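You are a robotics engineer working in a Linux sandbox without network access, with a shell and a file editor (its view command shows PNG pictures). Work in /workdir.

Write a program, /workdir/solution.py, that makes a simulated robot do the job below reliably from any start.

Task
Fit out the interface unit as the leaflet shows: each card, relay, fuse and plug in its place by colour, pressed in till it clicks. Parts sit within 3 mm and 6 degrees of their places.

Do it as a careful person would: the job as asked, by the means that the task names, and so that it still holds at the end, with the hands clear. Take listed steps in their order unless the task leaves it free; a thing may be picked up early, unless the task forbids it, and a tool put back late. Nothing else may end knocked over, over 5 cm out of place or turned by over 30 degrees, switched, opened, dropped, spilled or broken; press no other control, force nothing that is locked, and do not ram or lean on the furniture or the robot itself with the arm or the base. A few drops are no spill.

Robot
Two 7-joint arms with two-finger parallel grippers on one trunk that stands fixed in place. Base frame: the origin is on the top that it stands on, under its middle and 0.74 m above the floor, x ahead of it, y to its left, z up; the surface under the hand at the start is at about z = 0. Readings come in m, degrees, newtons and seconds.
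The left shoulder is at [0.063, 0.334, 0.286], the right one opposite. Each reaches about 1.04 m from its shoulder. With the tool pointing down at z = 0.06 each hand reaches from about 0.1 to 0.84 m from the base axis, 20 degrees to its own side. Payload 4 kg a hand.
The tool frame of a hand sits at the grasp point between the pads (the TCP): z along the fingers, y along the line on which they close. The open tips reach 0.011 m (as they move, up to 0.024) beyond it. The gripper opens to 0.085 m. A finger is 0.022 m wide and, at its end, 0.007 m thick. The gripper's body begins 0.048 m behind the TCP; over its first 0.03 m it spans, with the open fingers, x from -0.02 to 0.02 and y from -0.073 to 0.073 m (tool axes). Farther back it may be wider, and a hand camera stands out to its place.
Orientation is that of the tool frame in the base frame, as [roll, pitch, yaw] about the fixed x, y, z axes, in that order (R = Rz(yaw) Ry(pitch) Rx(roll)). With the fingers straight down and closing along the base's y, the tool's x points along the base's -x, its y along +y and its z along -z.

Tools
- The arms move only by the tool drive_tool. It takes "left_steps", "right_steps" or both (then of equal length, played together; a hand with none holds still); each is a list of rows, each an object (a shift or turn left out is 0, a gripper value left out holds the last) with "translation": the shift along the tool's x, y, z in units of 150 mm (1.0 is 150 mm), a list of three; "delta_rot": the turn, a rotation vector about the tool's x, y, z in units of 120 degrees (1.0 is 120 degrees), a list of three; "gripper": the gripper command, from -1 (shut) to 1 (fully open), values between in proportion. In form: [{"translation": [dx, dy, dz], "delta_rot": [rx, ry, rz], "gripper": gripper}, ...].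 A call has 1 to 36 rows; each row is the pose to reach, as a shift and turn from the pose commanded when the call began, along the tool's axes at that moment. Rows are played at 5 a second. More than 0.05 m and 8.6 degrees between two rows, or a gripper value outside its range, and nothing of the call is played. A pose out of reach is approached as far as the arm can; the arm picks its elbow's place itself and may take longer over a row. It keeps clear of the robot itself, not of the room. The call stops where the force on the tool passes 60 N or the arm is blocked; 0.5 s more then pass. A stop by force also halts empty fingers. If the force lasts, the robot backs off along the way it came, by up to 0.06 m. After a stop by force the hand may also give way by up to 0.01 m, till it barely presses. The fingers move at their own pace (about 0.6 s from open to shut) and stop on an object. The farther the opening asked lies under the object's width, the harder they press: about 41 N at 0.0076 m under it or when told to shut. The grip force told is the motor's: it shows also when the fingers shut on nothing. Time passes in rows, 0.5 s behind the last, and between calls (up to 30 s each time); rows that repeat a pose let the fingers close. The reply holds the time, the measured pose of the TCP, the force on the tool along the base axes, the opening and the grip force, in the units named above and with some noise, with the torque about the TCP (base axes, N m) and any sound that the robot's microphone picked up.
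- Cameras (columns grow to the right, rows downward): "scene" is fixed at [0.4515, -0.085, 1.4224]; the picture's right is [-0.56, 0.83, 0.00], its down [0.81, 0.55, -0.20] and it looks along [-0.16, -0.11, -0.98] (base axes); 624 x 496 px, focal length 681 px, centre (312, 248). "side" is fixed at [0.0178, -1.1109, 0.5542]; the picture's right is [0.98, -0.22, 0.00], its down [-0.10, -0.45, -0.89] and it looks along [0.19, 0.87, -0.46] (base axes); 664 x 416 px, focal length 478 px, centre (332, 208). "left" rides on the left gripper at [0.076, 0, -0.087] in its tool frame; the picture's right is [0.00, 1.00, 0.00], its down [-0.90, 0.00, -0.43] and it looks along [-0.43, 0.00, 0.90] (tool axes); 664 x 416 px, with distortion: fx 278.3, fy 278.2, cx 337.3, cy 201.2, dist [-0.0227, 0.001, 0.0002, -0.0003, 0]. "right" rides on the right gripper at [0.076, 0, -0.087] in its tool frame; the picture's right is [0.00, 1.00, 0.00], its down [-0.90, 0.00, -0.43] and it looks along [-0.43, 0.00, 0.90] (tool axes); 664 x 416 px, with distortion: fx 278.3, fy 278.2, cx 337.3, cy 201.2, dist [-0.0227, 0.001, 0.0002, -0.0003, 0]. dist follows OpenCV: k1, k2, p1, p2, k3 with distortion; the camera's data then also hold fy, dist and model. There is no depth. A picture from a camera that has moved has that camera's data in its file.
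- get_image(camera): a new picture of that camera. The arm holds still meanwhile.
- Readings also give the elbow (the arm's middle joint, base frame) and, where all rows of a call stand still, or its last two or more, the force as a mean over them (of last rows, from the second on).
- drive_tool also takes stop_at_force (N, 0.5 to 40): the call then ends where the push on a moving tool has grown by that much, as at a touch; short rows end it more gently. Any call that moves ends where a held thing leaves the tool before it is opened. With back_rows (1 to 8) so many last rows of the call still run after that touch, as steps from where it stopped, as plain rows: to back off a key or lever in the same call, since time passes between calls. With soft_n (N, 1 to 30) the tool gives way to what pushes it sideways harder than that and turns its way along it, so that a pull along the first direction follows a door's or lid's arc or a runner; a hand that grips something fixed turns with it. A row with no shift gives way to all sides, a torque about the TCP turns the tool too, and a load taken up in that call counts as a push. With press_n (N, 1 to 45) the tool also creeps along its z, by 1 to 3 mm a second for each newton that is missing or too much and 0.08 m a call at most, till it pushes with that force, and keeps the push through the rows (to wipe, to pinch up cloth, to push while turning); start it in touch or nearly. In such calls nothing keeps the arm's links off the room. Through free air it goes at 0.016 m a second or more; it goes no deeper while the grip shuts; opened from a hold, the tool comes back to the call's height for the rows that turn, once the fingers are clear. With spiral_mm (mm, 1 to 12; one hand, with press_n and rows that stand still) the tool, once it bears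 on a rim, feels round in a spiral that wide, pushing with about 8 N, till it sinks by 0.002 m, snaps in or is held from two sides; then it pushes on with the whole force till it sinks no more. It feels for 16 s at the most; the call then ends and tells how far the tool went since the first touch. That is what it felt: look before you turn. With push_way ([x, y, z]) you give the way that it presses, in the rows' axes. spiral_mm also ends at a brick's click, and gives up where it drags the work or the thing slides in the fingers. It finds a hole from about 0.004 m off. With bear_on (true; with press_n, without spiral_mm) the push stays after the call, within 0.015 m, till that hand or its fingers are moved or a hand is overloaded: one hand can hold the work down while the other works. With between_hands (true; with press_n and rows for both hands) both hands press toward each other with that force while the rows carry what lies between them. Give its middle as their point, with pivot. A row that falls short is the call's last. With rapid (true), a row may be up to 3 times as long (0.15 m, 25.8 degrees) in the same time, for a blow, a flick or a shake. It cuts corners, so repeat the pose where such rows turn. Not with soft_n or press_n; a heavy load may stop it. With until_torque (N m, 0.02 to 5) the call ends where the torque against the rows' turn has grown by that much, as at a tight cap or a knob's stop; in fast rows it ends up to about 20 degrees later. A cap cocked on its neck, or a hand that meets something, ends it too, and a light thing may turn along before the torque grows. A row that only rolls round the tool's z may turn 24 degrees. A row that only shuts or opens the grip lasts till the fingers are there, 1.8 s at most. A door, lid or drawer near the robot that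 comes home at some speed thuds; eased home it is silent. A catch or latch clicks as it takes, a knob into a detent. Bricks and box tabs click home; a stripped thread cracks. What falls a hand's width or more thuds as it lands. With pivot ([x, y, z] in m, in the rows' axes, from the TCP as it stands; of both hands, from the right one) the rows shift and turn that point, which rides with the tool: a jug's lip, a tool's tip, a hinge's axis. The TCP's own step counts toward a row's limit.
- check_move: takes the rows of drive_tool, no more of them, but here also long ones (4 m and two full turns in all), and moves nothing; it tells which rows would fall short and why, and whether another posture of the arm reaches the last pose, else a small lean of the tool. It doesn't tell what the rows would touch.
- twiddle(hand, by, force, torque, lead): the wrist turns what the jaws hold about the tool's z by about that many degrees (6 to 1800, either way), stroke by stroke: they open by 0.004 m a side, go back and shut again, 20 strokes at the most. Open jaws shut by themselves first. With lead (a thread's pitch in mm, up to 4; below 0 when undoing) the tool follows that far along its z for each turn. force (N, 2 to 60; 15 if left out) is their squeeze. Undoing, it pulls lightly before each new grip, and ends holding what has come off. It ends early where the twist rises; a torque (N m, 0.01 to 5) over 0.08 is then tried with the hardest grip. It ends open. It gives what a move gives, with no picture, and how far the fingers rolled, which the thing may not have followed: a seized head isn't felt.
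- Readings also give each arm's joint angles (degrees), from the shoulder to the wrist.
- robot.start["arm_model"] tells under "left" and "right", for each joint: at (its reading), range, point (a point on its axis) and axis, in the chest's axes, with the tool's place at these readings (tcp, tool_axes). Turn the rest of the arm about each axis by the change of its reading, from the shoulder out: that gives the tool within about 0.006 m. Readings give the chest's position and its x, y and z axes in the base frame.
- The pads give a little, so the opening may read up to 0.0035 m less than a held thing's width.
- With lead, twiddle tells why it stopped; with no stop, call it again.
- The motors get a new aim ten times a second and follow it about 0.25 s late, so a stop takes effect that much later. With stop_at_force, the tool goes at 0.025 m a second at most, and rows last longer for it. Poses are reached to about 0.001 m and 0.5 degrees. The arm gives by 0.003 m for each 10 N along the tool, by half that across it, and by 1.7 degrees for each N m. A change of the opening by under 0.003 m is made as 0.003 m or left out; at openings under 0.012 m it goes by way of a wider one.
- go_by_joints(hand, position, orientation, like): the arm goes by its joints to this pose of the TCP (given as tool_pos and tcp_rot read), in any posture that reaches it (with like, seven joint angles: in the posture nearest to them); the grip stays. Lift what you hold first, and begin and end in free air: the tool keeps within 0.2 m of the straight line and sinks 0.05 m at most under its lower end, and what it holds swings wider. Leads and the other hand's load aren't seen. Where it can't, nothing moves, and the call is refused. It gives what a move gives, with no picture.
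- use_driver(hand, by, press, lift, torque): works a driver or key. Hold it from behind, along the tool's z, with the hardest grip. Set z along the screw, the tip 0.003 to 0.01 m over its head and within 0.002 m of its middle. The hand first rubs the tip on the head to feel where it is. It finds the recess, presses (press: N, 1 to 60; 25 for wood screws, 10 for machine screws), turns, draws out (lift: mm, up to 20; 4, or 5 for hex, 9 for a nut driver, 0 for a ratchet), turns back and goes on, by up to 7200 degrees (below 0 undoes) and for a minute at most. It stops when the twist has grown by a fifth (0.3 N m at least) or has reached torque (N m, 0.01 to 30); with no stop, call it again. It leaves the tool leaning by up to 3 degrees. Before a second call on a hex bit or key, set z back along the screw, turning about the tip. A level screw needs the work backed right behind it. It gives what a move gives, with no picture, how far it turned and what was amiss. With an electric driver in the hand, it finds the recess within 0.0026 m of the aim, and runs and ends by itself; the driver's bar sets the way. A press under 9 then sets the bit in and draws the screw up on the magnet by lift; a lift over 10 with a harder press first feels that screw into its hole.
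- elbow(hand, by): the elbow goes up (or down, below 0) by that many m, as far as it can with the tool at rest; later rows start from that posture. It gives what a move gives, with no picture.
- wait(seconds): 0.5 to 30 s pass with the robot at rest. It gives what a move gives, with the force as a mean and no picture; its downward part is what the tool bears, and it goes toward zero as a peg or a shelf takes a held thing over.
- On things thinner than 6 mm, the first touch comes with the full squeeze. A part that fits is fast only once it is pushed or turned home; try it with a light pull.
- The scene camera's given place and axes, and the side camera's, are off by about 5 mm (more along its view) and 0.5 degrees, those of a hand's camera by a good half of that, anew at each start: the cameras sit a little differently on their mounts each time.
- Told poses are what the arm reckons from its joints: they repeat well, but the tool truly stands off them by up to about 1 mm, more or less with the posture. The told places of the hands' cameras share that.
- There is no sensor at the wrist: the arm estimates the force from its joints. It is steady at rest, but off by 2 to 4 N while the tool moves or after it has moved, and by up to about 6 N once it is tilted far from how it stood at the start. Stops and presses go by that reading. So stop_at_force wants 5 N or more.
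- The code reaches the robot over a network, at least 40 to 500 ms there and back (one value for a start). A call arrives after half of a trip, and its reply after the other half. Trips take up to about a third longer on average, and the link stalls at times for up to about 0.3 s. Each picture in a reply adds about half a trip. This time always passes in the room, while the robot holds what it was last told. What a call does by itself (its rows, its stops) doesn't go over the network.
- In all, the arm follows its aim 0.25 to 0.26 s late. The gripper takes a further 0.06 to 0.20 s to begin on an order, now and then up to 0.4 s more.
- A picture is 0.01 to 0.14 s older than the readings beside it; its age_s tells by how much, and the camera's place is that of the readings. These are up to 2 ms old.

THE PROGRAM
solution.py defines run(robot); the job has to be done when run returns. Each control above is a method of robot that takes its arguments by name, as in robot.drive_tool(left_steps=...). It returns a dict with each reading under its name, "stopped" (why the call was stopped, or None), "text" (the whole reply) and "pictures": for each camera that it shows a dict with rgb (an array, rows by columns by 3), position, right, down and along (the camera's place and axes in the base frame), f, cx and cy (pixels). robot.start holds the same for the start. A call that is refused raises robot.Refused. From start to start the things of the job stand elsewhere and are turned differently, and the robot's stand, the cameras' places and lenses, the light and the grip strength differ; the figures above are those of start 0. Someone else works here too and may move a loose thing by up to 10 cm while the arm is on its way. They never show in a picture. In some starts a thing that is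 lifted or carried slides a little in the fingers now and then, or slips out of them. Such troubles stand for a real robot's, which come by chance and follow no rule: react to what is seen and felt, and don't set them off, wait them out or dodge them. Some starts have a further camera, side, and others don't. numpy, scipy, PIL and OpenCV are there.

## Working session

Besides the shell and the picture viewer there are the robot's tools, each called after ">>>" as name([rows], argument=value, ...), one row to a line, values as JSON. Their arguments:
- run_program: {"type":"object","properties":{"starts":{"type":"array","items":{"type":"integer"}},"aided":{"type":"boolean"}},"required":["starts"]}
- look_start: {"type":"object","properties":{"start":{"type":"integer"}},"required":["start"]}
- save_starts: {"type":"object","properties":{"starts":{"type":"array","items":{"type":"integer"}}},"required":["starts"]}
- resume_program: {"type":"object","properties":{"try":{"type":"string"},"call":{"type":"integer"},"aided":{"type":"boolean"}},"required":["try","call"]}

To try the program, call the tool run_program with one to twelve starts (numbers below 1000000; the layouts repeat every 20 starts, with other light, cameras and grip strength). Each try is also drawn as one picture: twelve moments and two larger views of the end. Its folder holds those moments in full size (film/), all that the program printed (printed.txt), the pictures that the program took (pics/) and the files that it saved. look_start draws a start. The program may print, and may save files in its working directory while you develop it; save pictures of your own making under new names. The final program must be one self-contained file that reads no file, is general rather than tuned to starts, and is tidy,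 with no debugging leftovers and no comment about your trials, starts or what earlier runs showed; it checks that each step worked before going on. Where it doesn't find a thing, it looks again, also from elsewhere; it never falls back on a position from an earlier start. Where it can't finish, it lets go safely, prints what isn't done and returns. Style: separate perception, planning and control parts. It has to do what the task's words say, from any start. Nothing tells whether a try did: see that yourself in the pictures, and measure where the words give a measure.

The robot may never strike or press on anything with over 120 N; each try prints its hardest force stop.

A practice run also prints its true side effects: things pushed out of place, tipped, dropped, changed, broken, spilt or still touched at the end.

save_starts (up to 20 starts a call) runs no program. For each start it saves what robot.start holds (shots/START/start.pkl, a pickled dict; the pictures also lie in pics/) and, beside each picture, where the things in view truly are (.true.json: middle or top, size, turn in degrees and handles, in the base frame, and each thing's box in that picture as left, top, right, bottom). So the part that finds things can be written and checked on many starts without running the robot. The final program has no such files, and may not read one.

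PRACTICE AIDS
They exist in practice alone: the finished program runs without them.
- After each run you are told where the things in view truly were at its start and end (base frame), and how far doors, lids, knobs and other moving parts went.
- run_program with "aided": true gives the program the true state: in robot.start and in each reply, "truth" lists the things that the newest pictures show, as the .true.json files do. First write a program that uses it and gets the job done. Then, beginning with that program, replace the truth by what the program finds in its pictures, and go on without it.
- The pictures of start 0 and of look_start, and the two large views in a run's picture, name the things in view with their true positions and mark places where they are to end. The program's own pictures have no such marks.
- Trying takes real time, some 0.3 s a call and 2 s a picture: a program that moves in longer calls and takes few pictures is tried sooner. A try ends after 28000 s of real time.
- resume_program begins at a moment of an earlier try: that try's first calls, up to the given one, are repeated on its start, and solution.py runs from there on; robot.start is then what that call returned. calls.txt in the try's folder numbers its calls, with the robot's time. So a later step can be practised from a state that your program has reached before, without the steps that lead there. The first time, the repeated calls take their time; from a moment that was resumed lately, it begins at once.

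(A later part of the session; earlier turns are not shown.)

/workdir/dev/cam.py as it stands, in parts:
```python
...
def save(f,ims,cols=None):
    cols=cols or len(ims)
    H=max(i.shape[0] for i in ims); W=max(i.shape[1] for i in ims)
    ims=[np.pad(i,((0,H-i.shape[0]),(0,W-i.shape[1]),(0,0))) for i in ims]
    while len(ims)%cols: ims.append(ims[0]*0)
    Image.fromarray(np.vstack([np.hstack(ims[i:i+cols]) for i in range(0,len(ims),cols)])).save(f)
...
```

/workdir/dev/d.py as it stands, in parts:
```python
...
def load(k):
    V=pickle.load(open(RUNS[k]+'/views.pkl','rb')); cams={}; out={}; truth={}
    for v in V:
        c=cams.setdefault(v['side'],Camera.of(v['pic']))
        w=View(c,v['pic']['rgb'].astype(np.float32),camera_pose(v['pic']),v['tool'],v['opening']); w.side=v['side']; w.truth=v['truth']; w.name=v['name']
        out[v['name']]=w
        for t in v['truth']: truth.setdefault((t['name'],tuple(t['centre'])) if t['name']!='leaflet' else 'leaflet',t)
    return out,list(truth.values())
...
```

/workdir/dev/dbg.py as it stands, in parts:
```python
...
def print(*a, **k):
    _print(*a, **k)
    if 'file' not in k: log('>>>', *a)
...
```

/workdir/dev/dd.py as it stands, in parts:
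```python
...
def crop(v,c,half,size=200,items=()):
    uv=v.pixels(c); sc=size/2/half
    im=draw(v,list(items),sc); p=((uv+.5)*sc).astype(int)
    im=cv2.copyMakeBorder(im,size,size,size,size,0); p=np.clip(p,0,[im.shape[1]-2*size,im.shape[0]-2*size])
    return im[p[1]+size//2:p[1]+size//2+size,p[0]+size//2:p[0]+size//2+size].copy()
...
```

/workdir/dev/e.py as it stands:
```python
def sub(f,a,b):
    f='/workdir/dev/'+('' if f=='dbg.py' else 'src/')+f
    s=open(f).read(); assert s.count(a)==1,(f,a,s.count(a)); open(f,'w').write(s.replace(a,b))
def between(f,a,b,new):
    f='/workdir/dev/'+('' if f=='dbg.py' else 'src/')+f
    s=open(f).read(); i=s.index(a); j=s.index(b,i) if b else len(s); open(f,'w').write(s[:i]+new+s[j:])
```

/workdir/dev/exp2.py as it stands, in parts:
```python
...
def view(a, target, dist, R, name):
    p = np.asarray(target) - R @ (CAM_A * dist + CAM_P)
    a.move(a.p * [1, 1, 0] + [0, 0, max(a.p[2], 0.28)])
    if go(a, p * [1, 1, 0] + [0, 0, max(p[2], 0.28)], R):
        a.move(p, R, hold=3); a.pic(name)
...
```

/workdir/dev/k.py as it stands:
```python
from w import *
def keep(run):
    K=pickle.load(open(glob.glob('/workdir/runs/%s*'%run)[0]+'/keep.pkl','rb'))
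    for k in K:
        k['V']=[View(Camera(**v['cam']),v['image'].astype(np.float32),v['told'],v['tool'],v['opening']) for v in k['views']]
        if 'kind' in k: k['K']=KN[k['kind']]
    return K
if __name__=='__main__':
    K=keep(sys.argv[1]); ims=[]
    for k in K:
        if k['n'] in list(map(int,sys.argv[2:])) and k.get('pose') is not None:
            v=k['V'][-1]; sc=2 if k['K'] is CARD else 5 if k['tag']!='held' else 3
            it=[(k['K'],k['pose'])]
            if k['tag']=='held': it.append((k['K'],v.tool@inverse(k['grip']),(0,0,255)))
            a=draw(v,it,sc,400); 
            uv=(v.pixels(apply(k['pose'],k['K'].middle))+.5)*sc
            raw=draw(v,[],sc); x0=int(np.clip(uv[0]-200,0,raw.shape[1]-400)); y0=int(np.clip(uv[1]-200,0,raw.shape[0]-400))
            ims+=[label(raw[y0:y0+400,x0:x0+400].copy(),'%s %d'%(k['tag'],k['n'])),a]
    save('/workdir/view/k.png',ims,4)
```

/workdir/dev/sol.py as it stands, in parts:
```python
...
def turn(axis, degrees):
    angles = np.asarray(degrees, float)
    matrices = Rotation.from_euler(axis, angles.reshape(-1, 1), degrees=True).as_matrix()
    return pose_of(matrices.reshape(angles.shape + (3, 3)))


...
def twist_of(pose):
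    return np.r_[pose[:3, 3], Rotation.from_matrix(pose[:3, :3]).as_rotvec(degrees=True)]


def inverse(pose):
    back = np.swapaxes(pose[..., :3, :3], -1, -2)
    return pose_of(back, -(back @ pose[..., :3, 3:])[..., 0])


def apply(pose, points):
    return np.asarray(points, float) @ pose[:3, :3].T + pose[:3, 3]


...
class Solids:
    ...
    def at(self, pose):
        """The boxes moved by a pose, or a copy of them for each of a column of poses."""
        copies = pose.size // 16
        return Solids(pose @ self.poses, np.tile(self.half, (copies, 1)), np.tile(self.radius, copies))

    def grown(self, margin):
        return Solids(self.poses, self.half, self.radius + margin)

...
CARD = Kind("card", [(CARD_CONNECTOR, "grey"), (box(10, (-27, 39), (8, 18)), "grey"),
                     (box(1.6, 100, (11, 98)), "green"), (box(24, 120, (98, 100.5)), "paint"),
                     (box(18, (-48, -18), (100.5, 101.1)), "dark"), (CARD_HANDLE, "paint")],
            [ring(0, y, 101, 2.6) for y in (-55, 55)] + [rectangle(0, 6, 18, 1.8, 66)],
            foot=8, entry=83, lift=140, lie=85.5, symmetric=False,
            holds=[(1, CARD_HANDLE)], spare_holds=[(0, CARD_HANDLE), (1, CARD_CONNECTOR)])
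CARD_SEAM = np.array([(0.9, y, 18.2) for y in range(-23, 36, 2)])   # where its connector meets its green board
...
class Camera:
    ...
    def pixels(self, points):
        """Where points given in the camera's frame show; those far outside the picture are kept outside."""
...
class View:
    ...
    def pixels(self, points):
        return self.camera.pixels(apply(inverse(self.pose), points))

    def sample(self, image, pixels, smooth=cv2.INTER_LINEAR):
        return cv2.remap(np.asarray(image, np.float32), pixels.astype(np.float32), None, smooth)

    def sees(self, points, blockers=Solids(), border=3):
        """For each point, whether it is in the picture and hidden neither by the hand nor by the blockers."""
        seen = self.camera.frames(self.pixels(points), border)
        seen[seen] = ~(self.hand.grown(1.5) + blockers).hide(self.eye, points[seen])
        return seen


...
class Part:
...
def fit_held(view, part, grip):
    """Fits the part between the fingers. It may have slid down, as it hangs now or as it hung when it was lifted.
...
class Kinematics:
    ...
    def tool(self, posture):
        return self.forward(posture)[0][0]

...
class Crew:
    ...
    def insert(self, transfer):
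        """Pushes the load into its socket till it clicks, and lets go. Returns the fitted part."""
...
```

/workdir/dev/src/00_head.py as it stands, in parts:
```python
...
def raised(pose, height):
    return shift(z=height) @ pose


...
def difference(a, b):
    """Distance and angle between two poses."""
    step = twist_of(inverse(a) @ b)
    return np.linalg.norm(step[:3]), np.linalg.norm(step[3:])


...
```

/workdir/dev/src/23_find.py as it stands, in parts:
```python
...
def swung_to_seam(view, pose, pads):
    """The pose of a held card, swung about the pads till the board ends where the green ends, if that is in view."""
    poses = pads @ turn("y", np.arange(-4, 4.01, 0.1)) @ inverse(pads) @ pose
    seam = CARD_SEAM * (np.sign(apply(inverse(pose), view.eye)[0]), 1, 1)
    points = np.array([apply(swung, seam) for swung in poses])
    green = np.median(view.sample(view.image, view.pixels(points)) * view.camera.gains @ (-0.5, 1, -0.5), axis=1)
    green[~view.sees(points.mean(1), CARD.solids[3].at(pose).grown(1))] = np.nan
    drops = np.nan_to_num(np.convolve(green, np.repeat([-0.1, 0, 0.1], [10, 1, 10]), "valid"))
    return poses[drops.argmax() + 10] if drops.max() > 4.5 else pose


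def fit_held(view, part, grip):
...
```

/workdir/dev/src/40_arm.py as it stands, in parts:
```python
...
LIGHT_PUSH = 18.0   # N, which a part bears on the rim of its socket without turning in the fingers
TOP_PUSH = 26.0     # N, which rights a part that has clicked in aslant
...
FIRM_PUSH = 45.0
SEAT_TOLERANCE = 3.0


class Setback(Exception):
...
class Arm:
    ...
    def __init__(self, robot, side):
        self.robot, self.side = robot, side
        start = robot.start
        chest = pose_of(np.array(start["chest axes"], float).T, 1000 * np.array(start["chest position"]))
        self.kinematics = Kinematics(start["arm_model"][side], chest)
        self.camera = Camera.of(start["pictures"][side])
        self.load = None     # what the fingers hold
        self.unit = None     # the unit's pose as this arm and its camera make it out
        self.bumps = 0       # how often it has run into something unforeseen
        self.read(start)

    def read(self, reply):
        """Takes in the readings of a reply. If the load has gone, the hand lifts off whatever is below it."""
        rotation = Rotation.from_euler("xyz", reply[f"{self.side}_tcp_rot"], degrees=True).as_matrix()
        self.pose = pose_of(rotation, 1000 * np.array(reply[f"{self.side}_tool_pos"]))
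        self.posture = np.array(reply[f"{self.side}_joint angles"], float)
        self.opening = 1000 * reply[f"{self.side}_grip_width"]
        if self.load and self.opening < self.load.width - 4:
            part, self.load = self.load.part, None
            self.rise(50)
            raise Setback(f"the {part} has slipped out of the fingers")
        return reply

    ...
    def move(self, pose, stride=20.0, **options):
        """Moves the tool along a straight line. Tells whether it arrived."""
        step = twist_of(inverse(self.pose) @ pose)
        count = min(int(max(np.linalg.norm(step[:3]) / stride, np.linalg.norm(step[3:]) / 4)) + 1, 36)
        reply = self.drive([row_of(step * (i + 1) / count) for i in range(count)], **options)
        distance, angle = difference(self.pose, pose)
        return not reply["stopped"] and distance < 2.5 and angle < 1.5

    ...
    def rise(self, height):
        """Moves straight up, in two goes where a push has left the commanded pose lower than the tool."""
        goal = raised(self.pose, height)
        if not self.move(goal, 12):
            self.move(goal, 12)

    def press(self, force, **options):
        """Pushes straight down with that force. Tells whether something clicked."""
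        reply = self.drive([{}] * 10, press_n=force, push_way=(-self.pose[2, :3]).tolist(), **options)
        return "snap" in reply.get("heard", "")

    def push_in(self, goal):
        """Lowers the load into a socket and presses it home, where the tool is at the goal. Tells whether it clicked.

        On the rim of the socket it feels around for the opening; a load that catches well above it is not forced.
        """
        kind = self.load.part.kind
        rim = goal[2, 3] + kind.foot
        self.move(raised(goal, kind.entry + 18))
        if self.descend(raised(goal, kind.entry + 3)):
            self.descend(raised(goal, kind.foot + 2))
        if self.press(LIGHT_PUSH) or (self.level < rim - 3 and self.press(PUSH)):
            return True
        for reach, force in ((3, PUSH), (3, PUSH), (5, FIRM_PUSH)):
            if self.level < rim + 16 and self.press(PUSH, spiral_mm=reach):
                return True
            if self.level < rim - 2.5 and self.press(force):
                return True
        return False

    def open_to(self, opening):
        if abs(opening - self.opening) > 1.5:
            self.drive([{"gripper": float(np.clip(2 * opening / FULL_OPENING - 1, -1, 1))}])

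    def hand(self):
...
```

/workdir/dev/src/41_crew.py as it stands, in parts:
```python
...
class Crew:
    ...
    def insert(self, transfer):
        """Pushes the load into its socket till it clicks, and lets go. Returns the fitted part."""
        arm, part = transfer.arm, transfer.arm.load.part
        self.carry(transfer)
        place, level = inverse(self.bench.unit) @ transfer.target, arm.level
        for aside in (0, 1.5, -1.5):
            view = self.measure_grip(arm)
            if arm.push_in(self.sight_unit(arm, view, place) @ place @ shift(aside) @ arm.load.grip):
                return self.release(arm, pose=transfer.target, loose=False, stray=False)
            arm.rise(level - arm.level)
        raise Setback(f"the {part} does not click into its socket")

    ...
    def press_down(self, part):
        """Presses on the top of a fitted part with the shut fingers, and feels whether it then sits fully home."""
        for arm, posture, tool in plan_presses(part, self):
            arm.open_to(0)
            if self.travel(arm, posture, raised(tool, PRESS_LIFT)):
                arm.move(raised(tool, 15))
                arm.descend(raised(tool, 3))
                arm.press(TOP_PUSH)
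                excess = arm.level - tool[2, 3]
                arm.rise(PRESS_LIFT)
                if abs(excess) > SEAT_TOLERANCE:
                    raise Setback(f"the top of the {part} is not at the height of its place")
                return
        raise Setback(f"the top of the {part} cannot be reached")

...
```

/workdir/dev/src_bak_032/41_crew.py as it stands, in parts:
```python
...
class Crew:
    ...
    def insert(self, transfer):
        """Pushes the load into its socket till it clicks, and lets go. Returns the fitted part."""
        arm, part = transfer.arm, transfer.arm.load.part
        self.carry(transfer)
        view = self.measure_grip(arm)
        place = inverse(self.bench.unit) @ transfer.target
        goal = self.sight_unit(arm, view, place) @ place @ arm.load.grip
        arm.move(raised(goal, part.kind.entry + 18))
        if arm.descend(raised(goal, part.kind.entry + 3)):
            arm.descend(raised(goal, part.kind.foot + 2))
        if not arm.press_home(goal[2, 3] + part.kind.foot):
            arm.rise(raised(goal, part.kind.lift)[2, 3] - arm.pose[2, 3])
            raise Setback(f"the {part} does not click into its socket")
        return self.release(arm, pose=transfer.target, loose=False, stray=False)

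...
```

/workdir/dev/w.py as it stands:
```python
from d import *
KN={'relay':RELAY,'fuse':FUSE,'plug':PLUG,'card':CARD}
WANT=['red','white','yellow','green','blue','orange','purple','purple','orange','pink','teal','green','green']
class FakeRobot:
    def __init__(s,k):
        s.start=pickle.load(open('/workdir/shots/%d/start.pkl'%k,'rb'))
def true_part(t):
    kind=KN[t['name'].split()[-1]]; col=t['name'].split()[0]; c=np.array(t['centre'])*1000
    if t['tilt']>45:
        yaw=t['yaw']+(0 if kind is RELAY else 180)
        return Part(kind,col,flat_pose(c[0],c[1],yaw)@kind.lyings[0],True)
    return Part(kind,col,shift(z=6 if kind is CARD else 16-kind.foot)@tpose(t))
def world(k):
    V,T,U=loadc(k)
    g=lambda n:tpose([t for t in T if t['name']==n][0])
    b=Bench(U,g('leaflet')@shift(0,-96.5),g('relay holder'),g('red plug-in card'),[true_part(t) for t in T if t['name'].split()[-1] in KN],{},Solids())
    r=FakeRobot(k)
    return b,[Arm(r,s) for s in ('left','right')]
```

View /workdir/view/m.png

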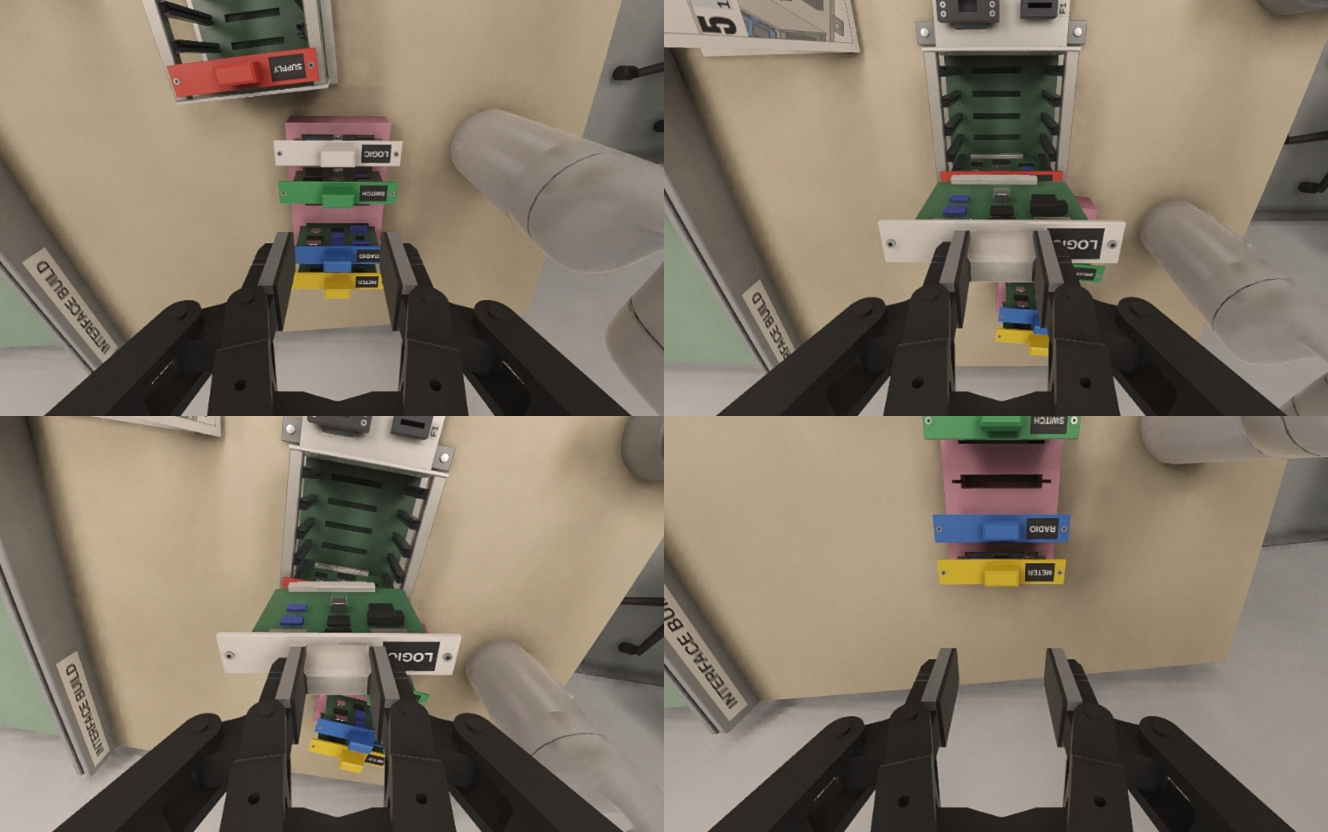

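View /workdir/runs/047_start232/film/07_402s.png

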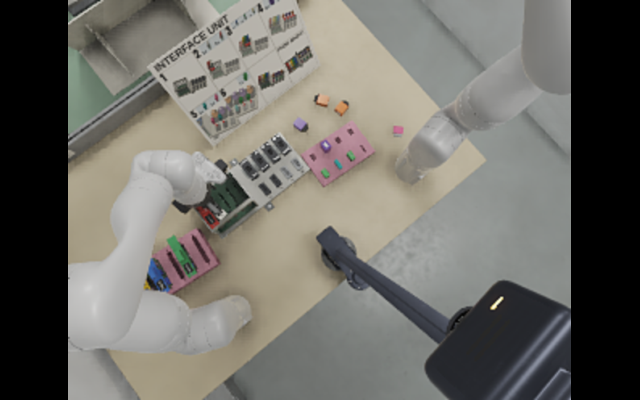

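```bash
cd /workdir && python3 - <<'E'
import sys; sys.path.insert(0,'dev')
from k import *
K=keep('047_start232')
for k in K:
    if k['tag']=='held' and k['n'] in (65,123,132,150,170,189):
        t=k['V'][0].tool
        print(k['n'], t[:3,3].round(1), Rotation.from_matrix(t[:3,:3]).as_euler('xyz',degrees=True).round(1), 'part', k['pose'][:3,3].round(1), Rotation.from_matrix(k['pose'][:3,:3]).as_euler('xyz',degrees=True).round(1), 'grip', k['grip'][:3,3].round(1), Rotation.from_matrix(k['grip'][:3,:3]).as_euler('xyz',degrees=True).round(1))
E
```

```text
65 [320.2 209.  287.5] [179.9 -14.9  90.1] part [321.  210.4 151.4] [  0.2  -0.1 -89.9] grip [  1.5   0.  131.6] [180.  -14.7 180. ]
123 [320.3 183.4 284.4] [179.9   0.3 -90.2] part [319.1 179.5 155.7] [ -0.2  -2.6 -90.1] grip [  1.7  -0.  128.3] [180.    0.1   0. ]
132 [323.3 185.1 282.3] [-177.4    1.3  -80.7] part [327.6 186.4 150.8] [  2.4  -0.6 -80.9] grip [  2.    0.8 128.7] [-180.     2.9   -0.1]
150 [320.  157.2 285.1] [-179.8   -0.1  -90. ] part [320.7 160.2 155.7] [  0.3   0.5 -89.9] grip [  2.   -0.  129.2] [180.    0.2   0. ]
170 [320.2 131.3 286.8] [180.   -9.8  90.3] part [320.5 133.8 156. ] [  0.   -0.3 -89.5] grip [  3.1   0.  130.7] [180. -10. 180.]
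189 [320.  105.1 287.9] [179.8 -20.   90.3] part [320.8 109.5 156.6] [  0.3   0.2 -89.9] grip [  4.3   0.  131.4] [180. -20. 180.]
```

View /workdir/view/k.png

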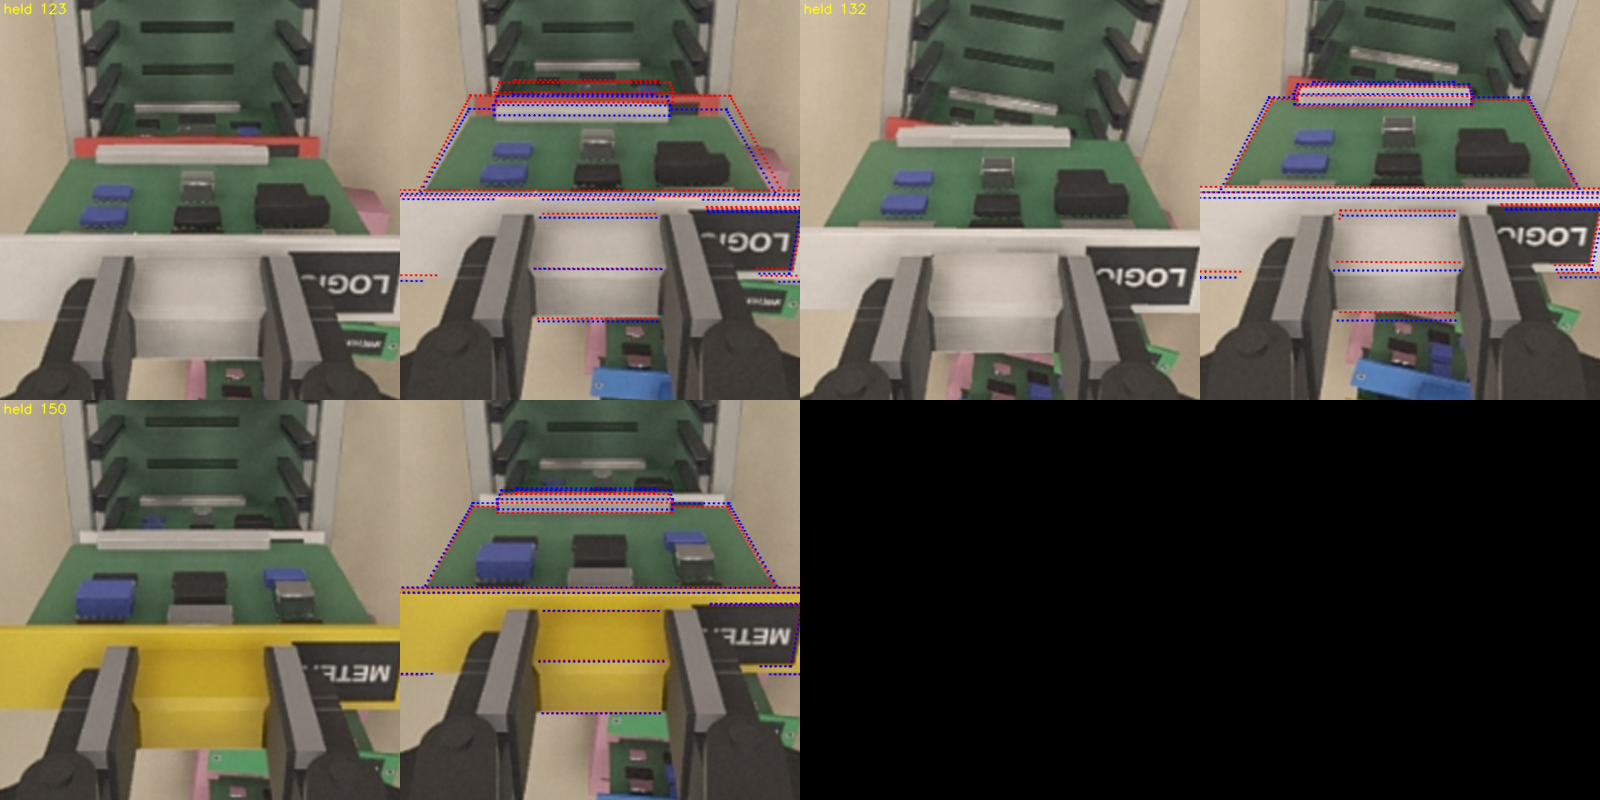

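```bash
cd /workdir && ls runs | wc -l && ls -d runs/*/keep.pkl | wc -l && cat dev/w.py && cat > dev/seam.py <<'E'
from k import *
import sol as S
out=[]
for path in sorted(glob.glob('/workdir/runs/*/keep.pkl')):
    run=path.split('/')[-2]
    if int(run[:3])<28: continue
    try: K=keep(run)
    except Exception as e: print(run,e); continue
    for k in K:
        if k['tag']=='held' and k['kind']=='card' and 'source' in k:
            v=k['V'][0]; got={}
            def spy(view,pose,pads): got['a']=(pose,pads); return pose
            old=S.swung_to_seam; S.swung_to_seam=spy
            try: S.fit_held(v,Part(CARD,k['colour'],k['source']),k['grip'])
            finally: S.swung_to_seam=old
            pose,pads=got['a']
            poses = pads @ turn("y", np.arange(-8, 8.01, 0.1)) @ inverse(pads) @ pose
            sg=np.sign(apply(inverse(pose), v.eye)[0])
            seam = CARD_SEAM * (sg, 1, 1)
            points = np.array([apply(s, seam) for s in poses])
            rgb=v.sample(v.image, v.pixels(points)) * v.camera.gains
            vis=v.sees(points.mean(1), CARD.solids[3].at(pose).grown(1))
            exp=v.tool@inverse(k['grip'])
            sw=twist_of(inverse(pads)@pose@inverse(exp)@pads)[4]
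            tr=None
            for t in k['truth'] or []:
                if t['name'].startswith(k['colour']) and t['name'].endswith('card'): tr=t
            out.append(dict(run=run,n=k['n'],colour=k['colour'],rgb=rgb,vis=vis,edge=sw,truth=tr,pose=pose,pads=pads))
    del K
pickle.dump(out,open('/workdir/dev/seam.pkl','wb')); print(len(out))
E
cat dev/sol.py | head -20; cd dev && time python3 seam.py
```

```text
136
83
from d import *
KN={'relay':RELAY,'fuse':FUSE,'plug':PLUG,'card':CARD}
WANT=['red','white','yellow','green','blue','orange','purple','purple','orange','pink','teal','green','green']
class FakeRobot:
    def __init__(s,k):
        s.start=pickle.load(open('/workdir/shots/%d/start.pkl'%k,'rb'))
def true_part(t):
    kind=KN[t['name'].split()[-1]]; col=t['name'].split()[0]; c=np.array(t['centre'])*1000
    if t['tilt']>45:
        yaw=t['yaw']+(0 if kind is RELAY else 180)
        return Part(kind,col,flat_pose(c[0],c[1],yaw)@kind.lyings[0],True)
    return Part(kind,col,shift(z=6 if kind is CARD else 16-kind.foot)@tpose(t))
def world(k):
    V,T,U=loadc(k)
    g=lambda n:tpose([t for t in T if t['name']==n][0])
    b=Bench(U,g('leaflet')@shift(0,-96.5),g('relay holder'),g('red plug-in card'),[true_part(t) for t in T if t['name'].split()[-1] in KN],{},Solids())
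    r=FakeRobot(k)
    return b,[Arm(r,s) for s in ('left','right')]
"""Fit out the interface unit as its leaflet shows.

The program surveys the bench with the hand cameras, calibrates them on the unit, reads the leaflet and then fits
the cards, relays, fuses and plugs in the leaflet's order. Each part is found by fitting a box model to pictures,
taken with a grip that is clear both where it lies and where it goes, and pressed in until it clicks. The small
parts, which can click in aslant, are then pressed once more from above.

Lengths are in millimetres and angles in degrees; a pose is a 4 x 4 matrix in the base frame.
"""
import heapq
import itertools
from collections import Counter
from contextlib import suppress
from dataclasses import dataclass, field, replace
from functools import cached_property, lru_cache, partial

import cv2
import numpy as np
from scipy.optimize import least_squares, linear_sum_assignment
from scipy.spatial.transform import Rotation
299
real	1m44.381s
user	1m40.605s
sys	0m3.155s
```

```bash
cd /workdir/dev && cat > seam2.py <<'E'
import pickle, numpy as np, cv2
D=pickle.load(open('seam.pkl','rb'))
def old(d):
    g=np.median(d['rgb']@np.array([-.5,1,-.5]),axis=1); g[~d['vis']]=np.nan; g=g[40:121]
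    drops=np.nan_to_num(np.convolve(g,np.repeat([-.1,0,.1],[10,1,10]),'valid'))
    return (drops.argmax()+10-40)*.1, drops.max()
rows=[]
for d in D:
    a,m=old(d); d['old']=(a,m)
    strip=np.median(d['rgb'],axis=1); strip[~d['vis']]=(0,0,0)
    im=np.repeat(np.repeat(strip[None],5,0),3,1).clip(0,255).astype(np.uint8)
    if m>4.5: x=int((a+8)*30); im[:,x:x+2]=(255,0,255)
    x=int((8-d['edge'])*30); im[:2,x:x+2]=(255,255,0)
    rows.append(np.vstack([im,np.zeros((1,)+im.shape[1:],np.uint8)]))
cols=[np.vstack(rows[i:i+100]+[np.zeros_like(rows[0])]*(100-len(rows[i:i+100]))) for i in range(0,len(rows),100)]
cv2.imwrite('../view/m.png',np.hstack(cols)[...,::-1])
tot=np.array([d['edge']+d['old'][0]*(d['old'][1]>4.5) for d in D])
print(np.percentile(tot,[1,5,25,50,75,95,99]))
for d,t in zip(D,tot):
    if abs(t)>1.3: print(d['run'],d['n'],d['colour'],'edge %.1f old %.1f (%.1f) total %.1f'%(d['edge'],*d['old'],t))
E
python3 seam2.py
```

```text
[-1.55837015 -1.21292659 -0.21384262  0.02126889  0.25164798  0.84796588
  1.44087816]
029_start85 69 red edge -0.5 old -1.1 (11.2) total -1.6
029_start85 120 green edge 0.2 old -1.7 (11.1) total -1.5
029_start95 61 red edge 1.2 old 0.2 (8.2) total 1.4
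029_start95 80 white edge 1.2 old 0.2 (7.7) total 1.4
030_start104 206 blue edge -0.3 old -1.1 (11.9) total -1.4
031_start109 121 green edge -0.1 old -1.5 (13.3) total -1.6
031_start110 114 yellow edge 0.4 old -2.0 (14.1) total -1.6
031_start110 131 green edge 0.6 old -2.0 (11.9) total -1.4
031_start110 150 blue edge -0.4 old -1.1 (11.9) total -1.5
031_start115 144 blue edge 0.5 old -2.2 (12.8) total -1.7
031_start117 70 red edge 0.4 old 1.6 (7.4) total 2.0
031_start117 193 white edge 1.1 old 0.2 (8.4) total 1.3
031_start117 211 yellow edge 0.4 old 1.0 (6.8) total 1.4
035_start205 137 blue edge -1.0 old -0.4 (13.0) total -1.4
046_start212 193 green edge 0.1 old 2.3 (12.4) total 2.4
047_start232 123 white edge 0.1 old 2.7 (25.8) total 2.8
047_start236 196 blue edge 0.2 old -2.1 (11.5) total -1.9
```

View /workdir/view/m.png

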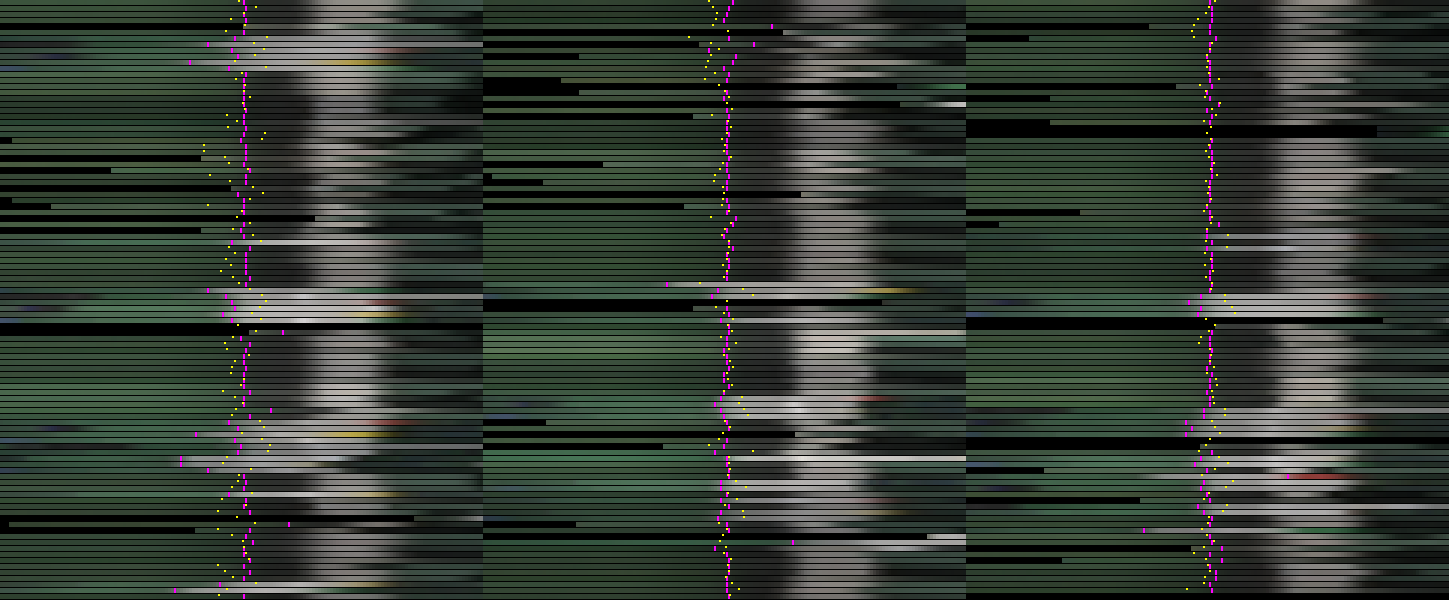

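```bash
cd /workdir/dev && cat > seam3.py <<'E'
import pickle, numpy as np, cv2
D=pickle.load(open('seam.pkl','rb'))
def old(d):
    g=np.median(d['rgb']@np.array([-.5,1,-.5]),axis=1); g[~d['vis']]=np.nan; g=g[40:121]
    drops=np.nan_to_num(np.convolve(g,np.repeat([-.1,0,.1],[10,1,10]),'valid'))
    return (drops.argmax()+10-40)*.1, drops.max()
def new(d):
    g=np.median(d['rgb']@np.array([-.5,1,-.5]),axis=1); g[~d['vis']]=np.nan; g=np.maximum(g[40:121],0)
    drops=np.nan_to_num(np.convolve(g,np.repeat([-.1,0,.1],[10,1,10]),'valid'))
    first=(drops>4.5).argmax()
    i=drops[:first+15].argmax()
    return (i+10-40)*.1, drops[i]
ds=[]
for d in D:
    a,m=old(d); b,n=new(d)
    a*=m>4.5; b*=n>4.5
    ds.append(b-a)
    if abs(a-b)>0.35 or abs(b)>1.5 or (m>4.5)!=(n>4.5): print(d['run'],d['n'],d['colour'],'edge %.1f old %.1f (%.1f) new %.1f (%.1f)'%(d['edge'],a,m,b,n), d['vis'].mean().round(2))
print(np.percentile(ds,[1,5,25,50,75,95,99]))
print(np.percentile([new(d)[1] for d in D],[1,3,5,10,25,50,75,95,99]))
E
python3 seam3.py; grep -A6 "#193 held" ../runs/046_start212/log.txt | cut -c1-150;  grep -A6 "#196 held" ../runs/047_start236/log.txt | cut -c1-150; python3 k.py 046_start212 193; cp ../view/k.png ../view/k1.png; python3 k.py 047_start236 196; python3 -c "
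from PIL import Image
a=Image.open('../view/k1.png').crop((0,0,800,400));b=Image.open('../view/k.png').crop((0,0,800,400));W=Image.new('RGB',(1600,400));W.paste(a,(0,0));W.paste(b,(800,0));W.save('../view/m.png')"
```

```text
029_start85 120 green edge 0.2 old -1.7 (11.1) new -1.7 (11.1) 1.0
031_start110 114 yellow edge 0.4 old -2.0 (14.1) new -2.0 (14.1) 1.0
031_start110 131 green edge 0.6 old -2.0 (11.9) new -2.0 (11.9) 1.0
031_start112 119 green edge -0.5 old 1.6 (7.5) new 1.6 (7.5) 0.98
031_start115 144 blue edge 0.5 old -2.2 (12.8) new -2.2 (12.8) 1.0
031_start117 70 red edge 0.4 old 1.6 (7.4) new 1.6 (7.4) 1.0
035_start205 103 yellow edge 0.8 old -1.9 (12.4) new -1.9 (12.4) 1.0
046_start212 193 green edge 0.1 old 2.3 (12.4) new 2.2 (12.4) 1.0
047_start232 123 white edge 0.1 old 2.7 (25.8) new -2.0 (12.5) 1.0
047_start236 196 blue edge 0.2 old -2.1 (11.5) new -2.1 (11.5) 1.0
[-0.002  0.     0.     0.     0.     0.     0.   ]
[ 0.          0.          0.          6.50432129  7.54293075  8.77817173
 11.13391275 14.48981314 16.13555221]
 525.3 #193 held green card sup 0.26 agr 0.88 seen 0.85 moved [-0.1 -0.2 -0.1 -0.   2.4  0. ] truth None
 525.3 #193  sight [ 0.4 -0.  -0.1]
 535.1 #197   press 18.0  [-0.1 -0.5 -5.5] z 151.5 F [-1.8, 0.0, 17.2] w 30.0 None 
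 537.8 #198   press 36.0  [ 1.3 -0.3 -7.3] z 144.2 F [-0.1, 0.9, 28.9] w 30.0 snap 
 541.8 #200   move short [ 1.  -1.4 12.3] ang 0.5
 542.9 #201 == socket 4 blue card STRAY left  cost 2.1 grip 1.1 w 30 tilt 2/5 cam+0.1 [319.6 108.9] cpu 115
 551.6 #205 refit blue card sup 0.58 agr 0.91 seen 0.78 moved [-0.2 -3.   0.   0.   0.  -0.1] truth None
 486.3 #196 held blue card sup 0.47 agr 0.62 seen 0.80 moved [ 0.2 -0.5  0.1  0.1 -1.9  0. ] truth None
 486.3 #196  sight [-0.2 -0.1  0. ]
 495.7 #200   press 18.0  [ 0.2  0.3 -6.8] z 149.1 F [-0.5, -3.8, 17.0] w 29.9 None 
 498.3 #201   press 36.0  [ 0.3 -0.2 -4.1] z 145.0 F [-3.5, -6.0, 35.0] w 29.9 snap 
 501.6 #203   move short [ 1.3 -0.6 13.9] ang 0.2
 502.7 #204 == socket 5 orange relay loose right  cost 3.0 grip 1.7 w 28 tilt 35/55 cam+0.8 [ 353.9 -202. ] cpu 92
 512.8 #206 refit orange relay sup 0.64 agr 0.84 seen 1.00 moved [-0.  -0.3 -0.3 -0.3  0.1  0. ] truth None
```

View /workdir/view/m.png

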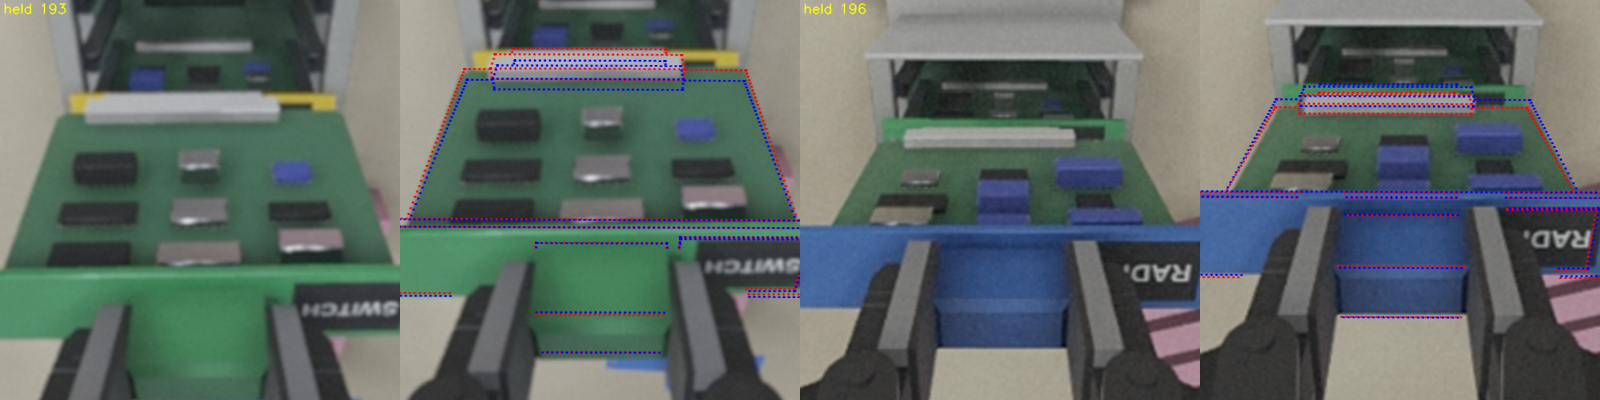

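```bash
cd /workdir && cp -r dev/src dev/src_bak_047 && cat dev/res.py && head -12 dev/src/00_head.py && python3 - <<'E'
import sys; sys.path.insert(0,'/workdir/dev')
from e import *
sub('23_find.py','''    green[~view.sees(points.mean(1), CARD.solids[3].at(pose).grown(1))] = np.nan
    drops = np.nan_to_num(np.convolve(green, np.repeat([-0.1, 0, 0.1], [10, 1, 10]), "valid"))
    return poses[drops.argmax() + 10] if drops.max() > 4.5 else pose
''','''    green[~view.sees(points.mean(1), CARD.solids[3].at(pose).grown(1))] = np.nan
    drops = np.nan_to_num(np.convolve(np.maximum(green, 0), np.repeat([-0.1, 0, 0.1], [10, 1, 10]), "valid"))
    marked = np.flatnonzero(drops > 4.5)   # beyond the first of them lies only what shows behind the card
    return poses[drops[:marked[0] + 15].argmax() + 10] if len(marked) else pose
''')
sub('40_arm.py','''        self.bumps = 0       # how often it has run into something unforeseen
''','''        self.bumps = 0       # how often it has run into something unforeseen
        self.popped = False  # a part has been heard to come out of its latch
''')
sub('40_arm.py','''        self.opening = 1000 * reply[f"{self.side}_grip_width"]
''','''        self.opening = 1000 * reply[f"{self.side}_grip_width"]
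        self.popped |= "pop" in reply.get("heard", "")
''')
sub('40_arm.py','''        On the rim of the socket it feels around for the opening; a load that catches well above it is not forced.
''','''        On the rim of the socket it feels around for the opening. A load that catches well above it, or that twists
        the hand aside, is not forced but drawn back the way it went in.
''')
sub('40_arm.py','''        kind = self.load.part.kind
        rim = goal[2, 3] + kind.foot
''','''        kind, level = self.load.part.kind, self.level
        rim = goal[2, 3] + kind.foot
''')
sub('40_arm.py','''            if self.level < rim - 2.5 and self.press(force):
                return True
        return False
''','''            if self.level < rim - 2.5 and self.press(force):
                return True
            if difference(self.pose, goal)[1] > MOST_TWIST:
                break
        self.move(raised(goal, self.level - goal[2, 3] + 4), 5, stop_at_force=LIGHT_PUSH)
        self.rise(level - self.level)
        return False
''')
sub('40_arm.py','''SEAT_TOLERANCE = 3.0
''','''SEAT_TOLERANCE = 3.0
MOST_TWIST = 5.0    # by which a load that is pushed into its socket may turn the tool
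''')
sub('41_crew.py','''        place, level = inverse(self.bench.unit) @ transfer.target, arm.level
''','''        place = inverse(self.bench.unit) @ transfer.target
''')
sub('41_crew.py','''            arm.rise(level - arm.level)
''','')
sub('41_crew.py','''                arm.press(TOP_PUSH)
                excess''','''                arm.press(TOP_PUSH)
                if arm.level - tool[2, 3] > SEAT_TOLERANCE:
                    arm.press(FIRM_PUSH)
                excess''')
E
grep -n "heard" dev/src/*.py; python3 - <<'E'
import pickle
s=pickle.load(open('/workdir/shots/0/start.pkl','rb')); print(s.keys(), repr(s.get('heard')))
E
grep -h "heard" runs/04*/log.txt | awk '{print $3,$4,$5,$6}' | sort | uniq -c | sort -rn | head; grep -h " press " runs/04[4-7]*/log.txt | awk '{print $4, $(NF>0?0:0)}' | grep -o "w [0-9.]* [A-Za-z,' ]*" | awk '{print $3,$4}' | sort | uniq -c
```

```text
# ---- resume shim (development only): RES = (run, bench call number, colour of the lost card/part, sockets to fill)
def _resumed_run(robot):
    import glob, json
    run_, n, lost, numbers = RES
    d = glob.glob('/workdir/runs/%s*' % run_)[0]
    K = _pk.load(open(d + '/keep.pkl', 'rb'))
    st = _pk.load(open('/workdir/shots/%d/start.pkl' % (int(d.split('start')[-1]) % 20), 'rb'))
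    start = dict(st); start.update({k: v for k, v in robot.start.items() if k not in ('pictures',)})
    class R:
        def __getattr__(s, n): return getattr(robot, n)
    r = R(); r.start = start
    job = Job(r); KN = {k.name: k for k in COLOURS}
    k = [k for k in K if k['tag'] == 'bench' and k['n'] == n][-1]
    b = job.bench; b.unit, b.leaflet, b.holder, b.rack = k['unit'], k['leaflet'], k['holder'], k['rack']
    b.parts = [Part(KN[a], c, p, l, s) for a, c, p, l, s in k['parts'] if c + ' ' + a != lost]
    b.fitted = {i: Part(KN[a], c, p) for i, (a, c, p) in k['fitted'].items()}; b.unexplored = Solids()
    for arm in job.crew.arms:
        f = json.load(open(sorted(glob.glob(d + '/pics/*_%s.json' % arm.side))[-1]))['f']
        arm.camera = Camera(**[v['cam'] for k in K for v in k['views'] if abs(v['cam']['focal'][0] - f) < 1e-6][-1]); arm.unit = b.unit
    job.colours = 'red white yellow green blue orange purple purple orange pink teal green green'.split()
    job.surveyor.up_to_date = True; job.surveyor.distrust()
    for number in numbers: job.persist(job.fill, number)
    print(job.report())
_run = _resumed_run
"""Fit out the interface unit as its leaflet shows.

The program surveys the bench with the hand cameras, calibrates them on the unit, reads the leaflet and then fits
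the cards, relays, fuses and plugs in the leaflet's order. Each part is found by fitting a box model to pictures,
taken with a grip that is clear both where it lies and where it goes, and pressed in until it clicks. The small
parts, which can click in aslant, are then pressed once more from above.

Lengths are in millimetres and angles in degrees; a pose is a 4 x 4 matrix in the base frame.
"""
import heapq
import itertools
from collections import Counter
dev/src/40_arm.py:49:        self.popped = False  # a part has been heard to come out of its latch
dev/src/40_arm.py:58:        self.popped |= "pop" in reply.get("heard", "")
dev/src/40_arm.py:141:        return "snap" in reply.get("heard", "")
dict_keys(['stopped', 'text', 'clock', 'left_tool_pos', 'left_tcp_rot', 'left_wrist_force', 'left_moment', 'left_grip_width', 'left_grip_force', 'left_joint angles', 'left_elbow', 'right_tool_pos', 'right_tcp_rot', 'right_wrist_force', 'right_moment', 'right_grip_width', 'right_grip_force', 'right_joint angles', 'right_elbow', 'chest position', 'chest axes', 'pictures', 'arm_model']) None
     19 drive_tool heard None stopped
     10 go_by_joints heard None stopped
      1 go_by_joints heard thud stopped
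      1 drive_tool heard pop 
    365 None 
      1 None it
    298 snap 
     15 snap it
```

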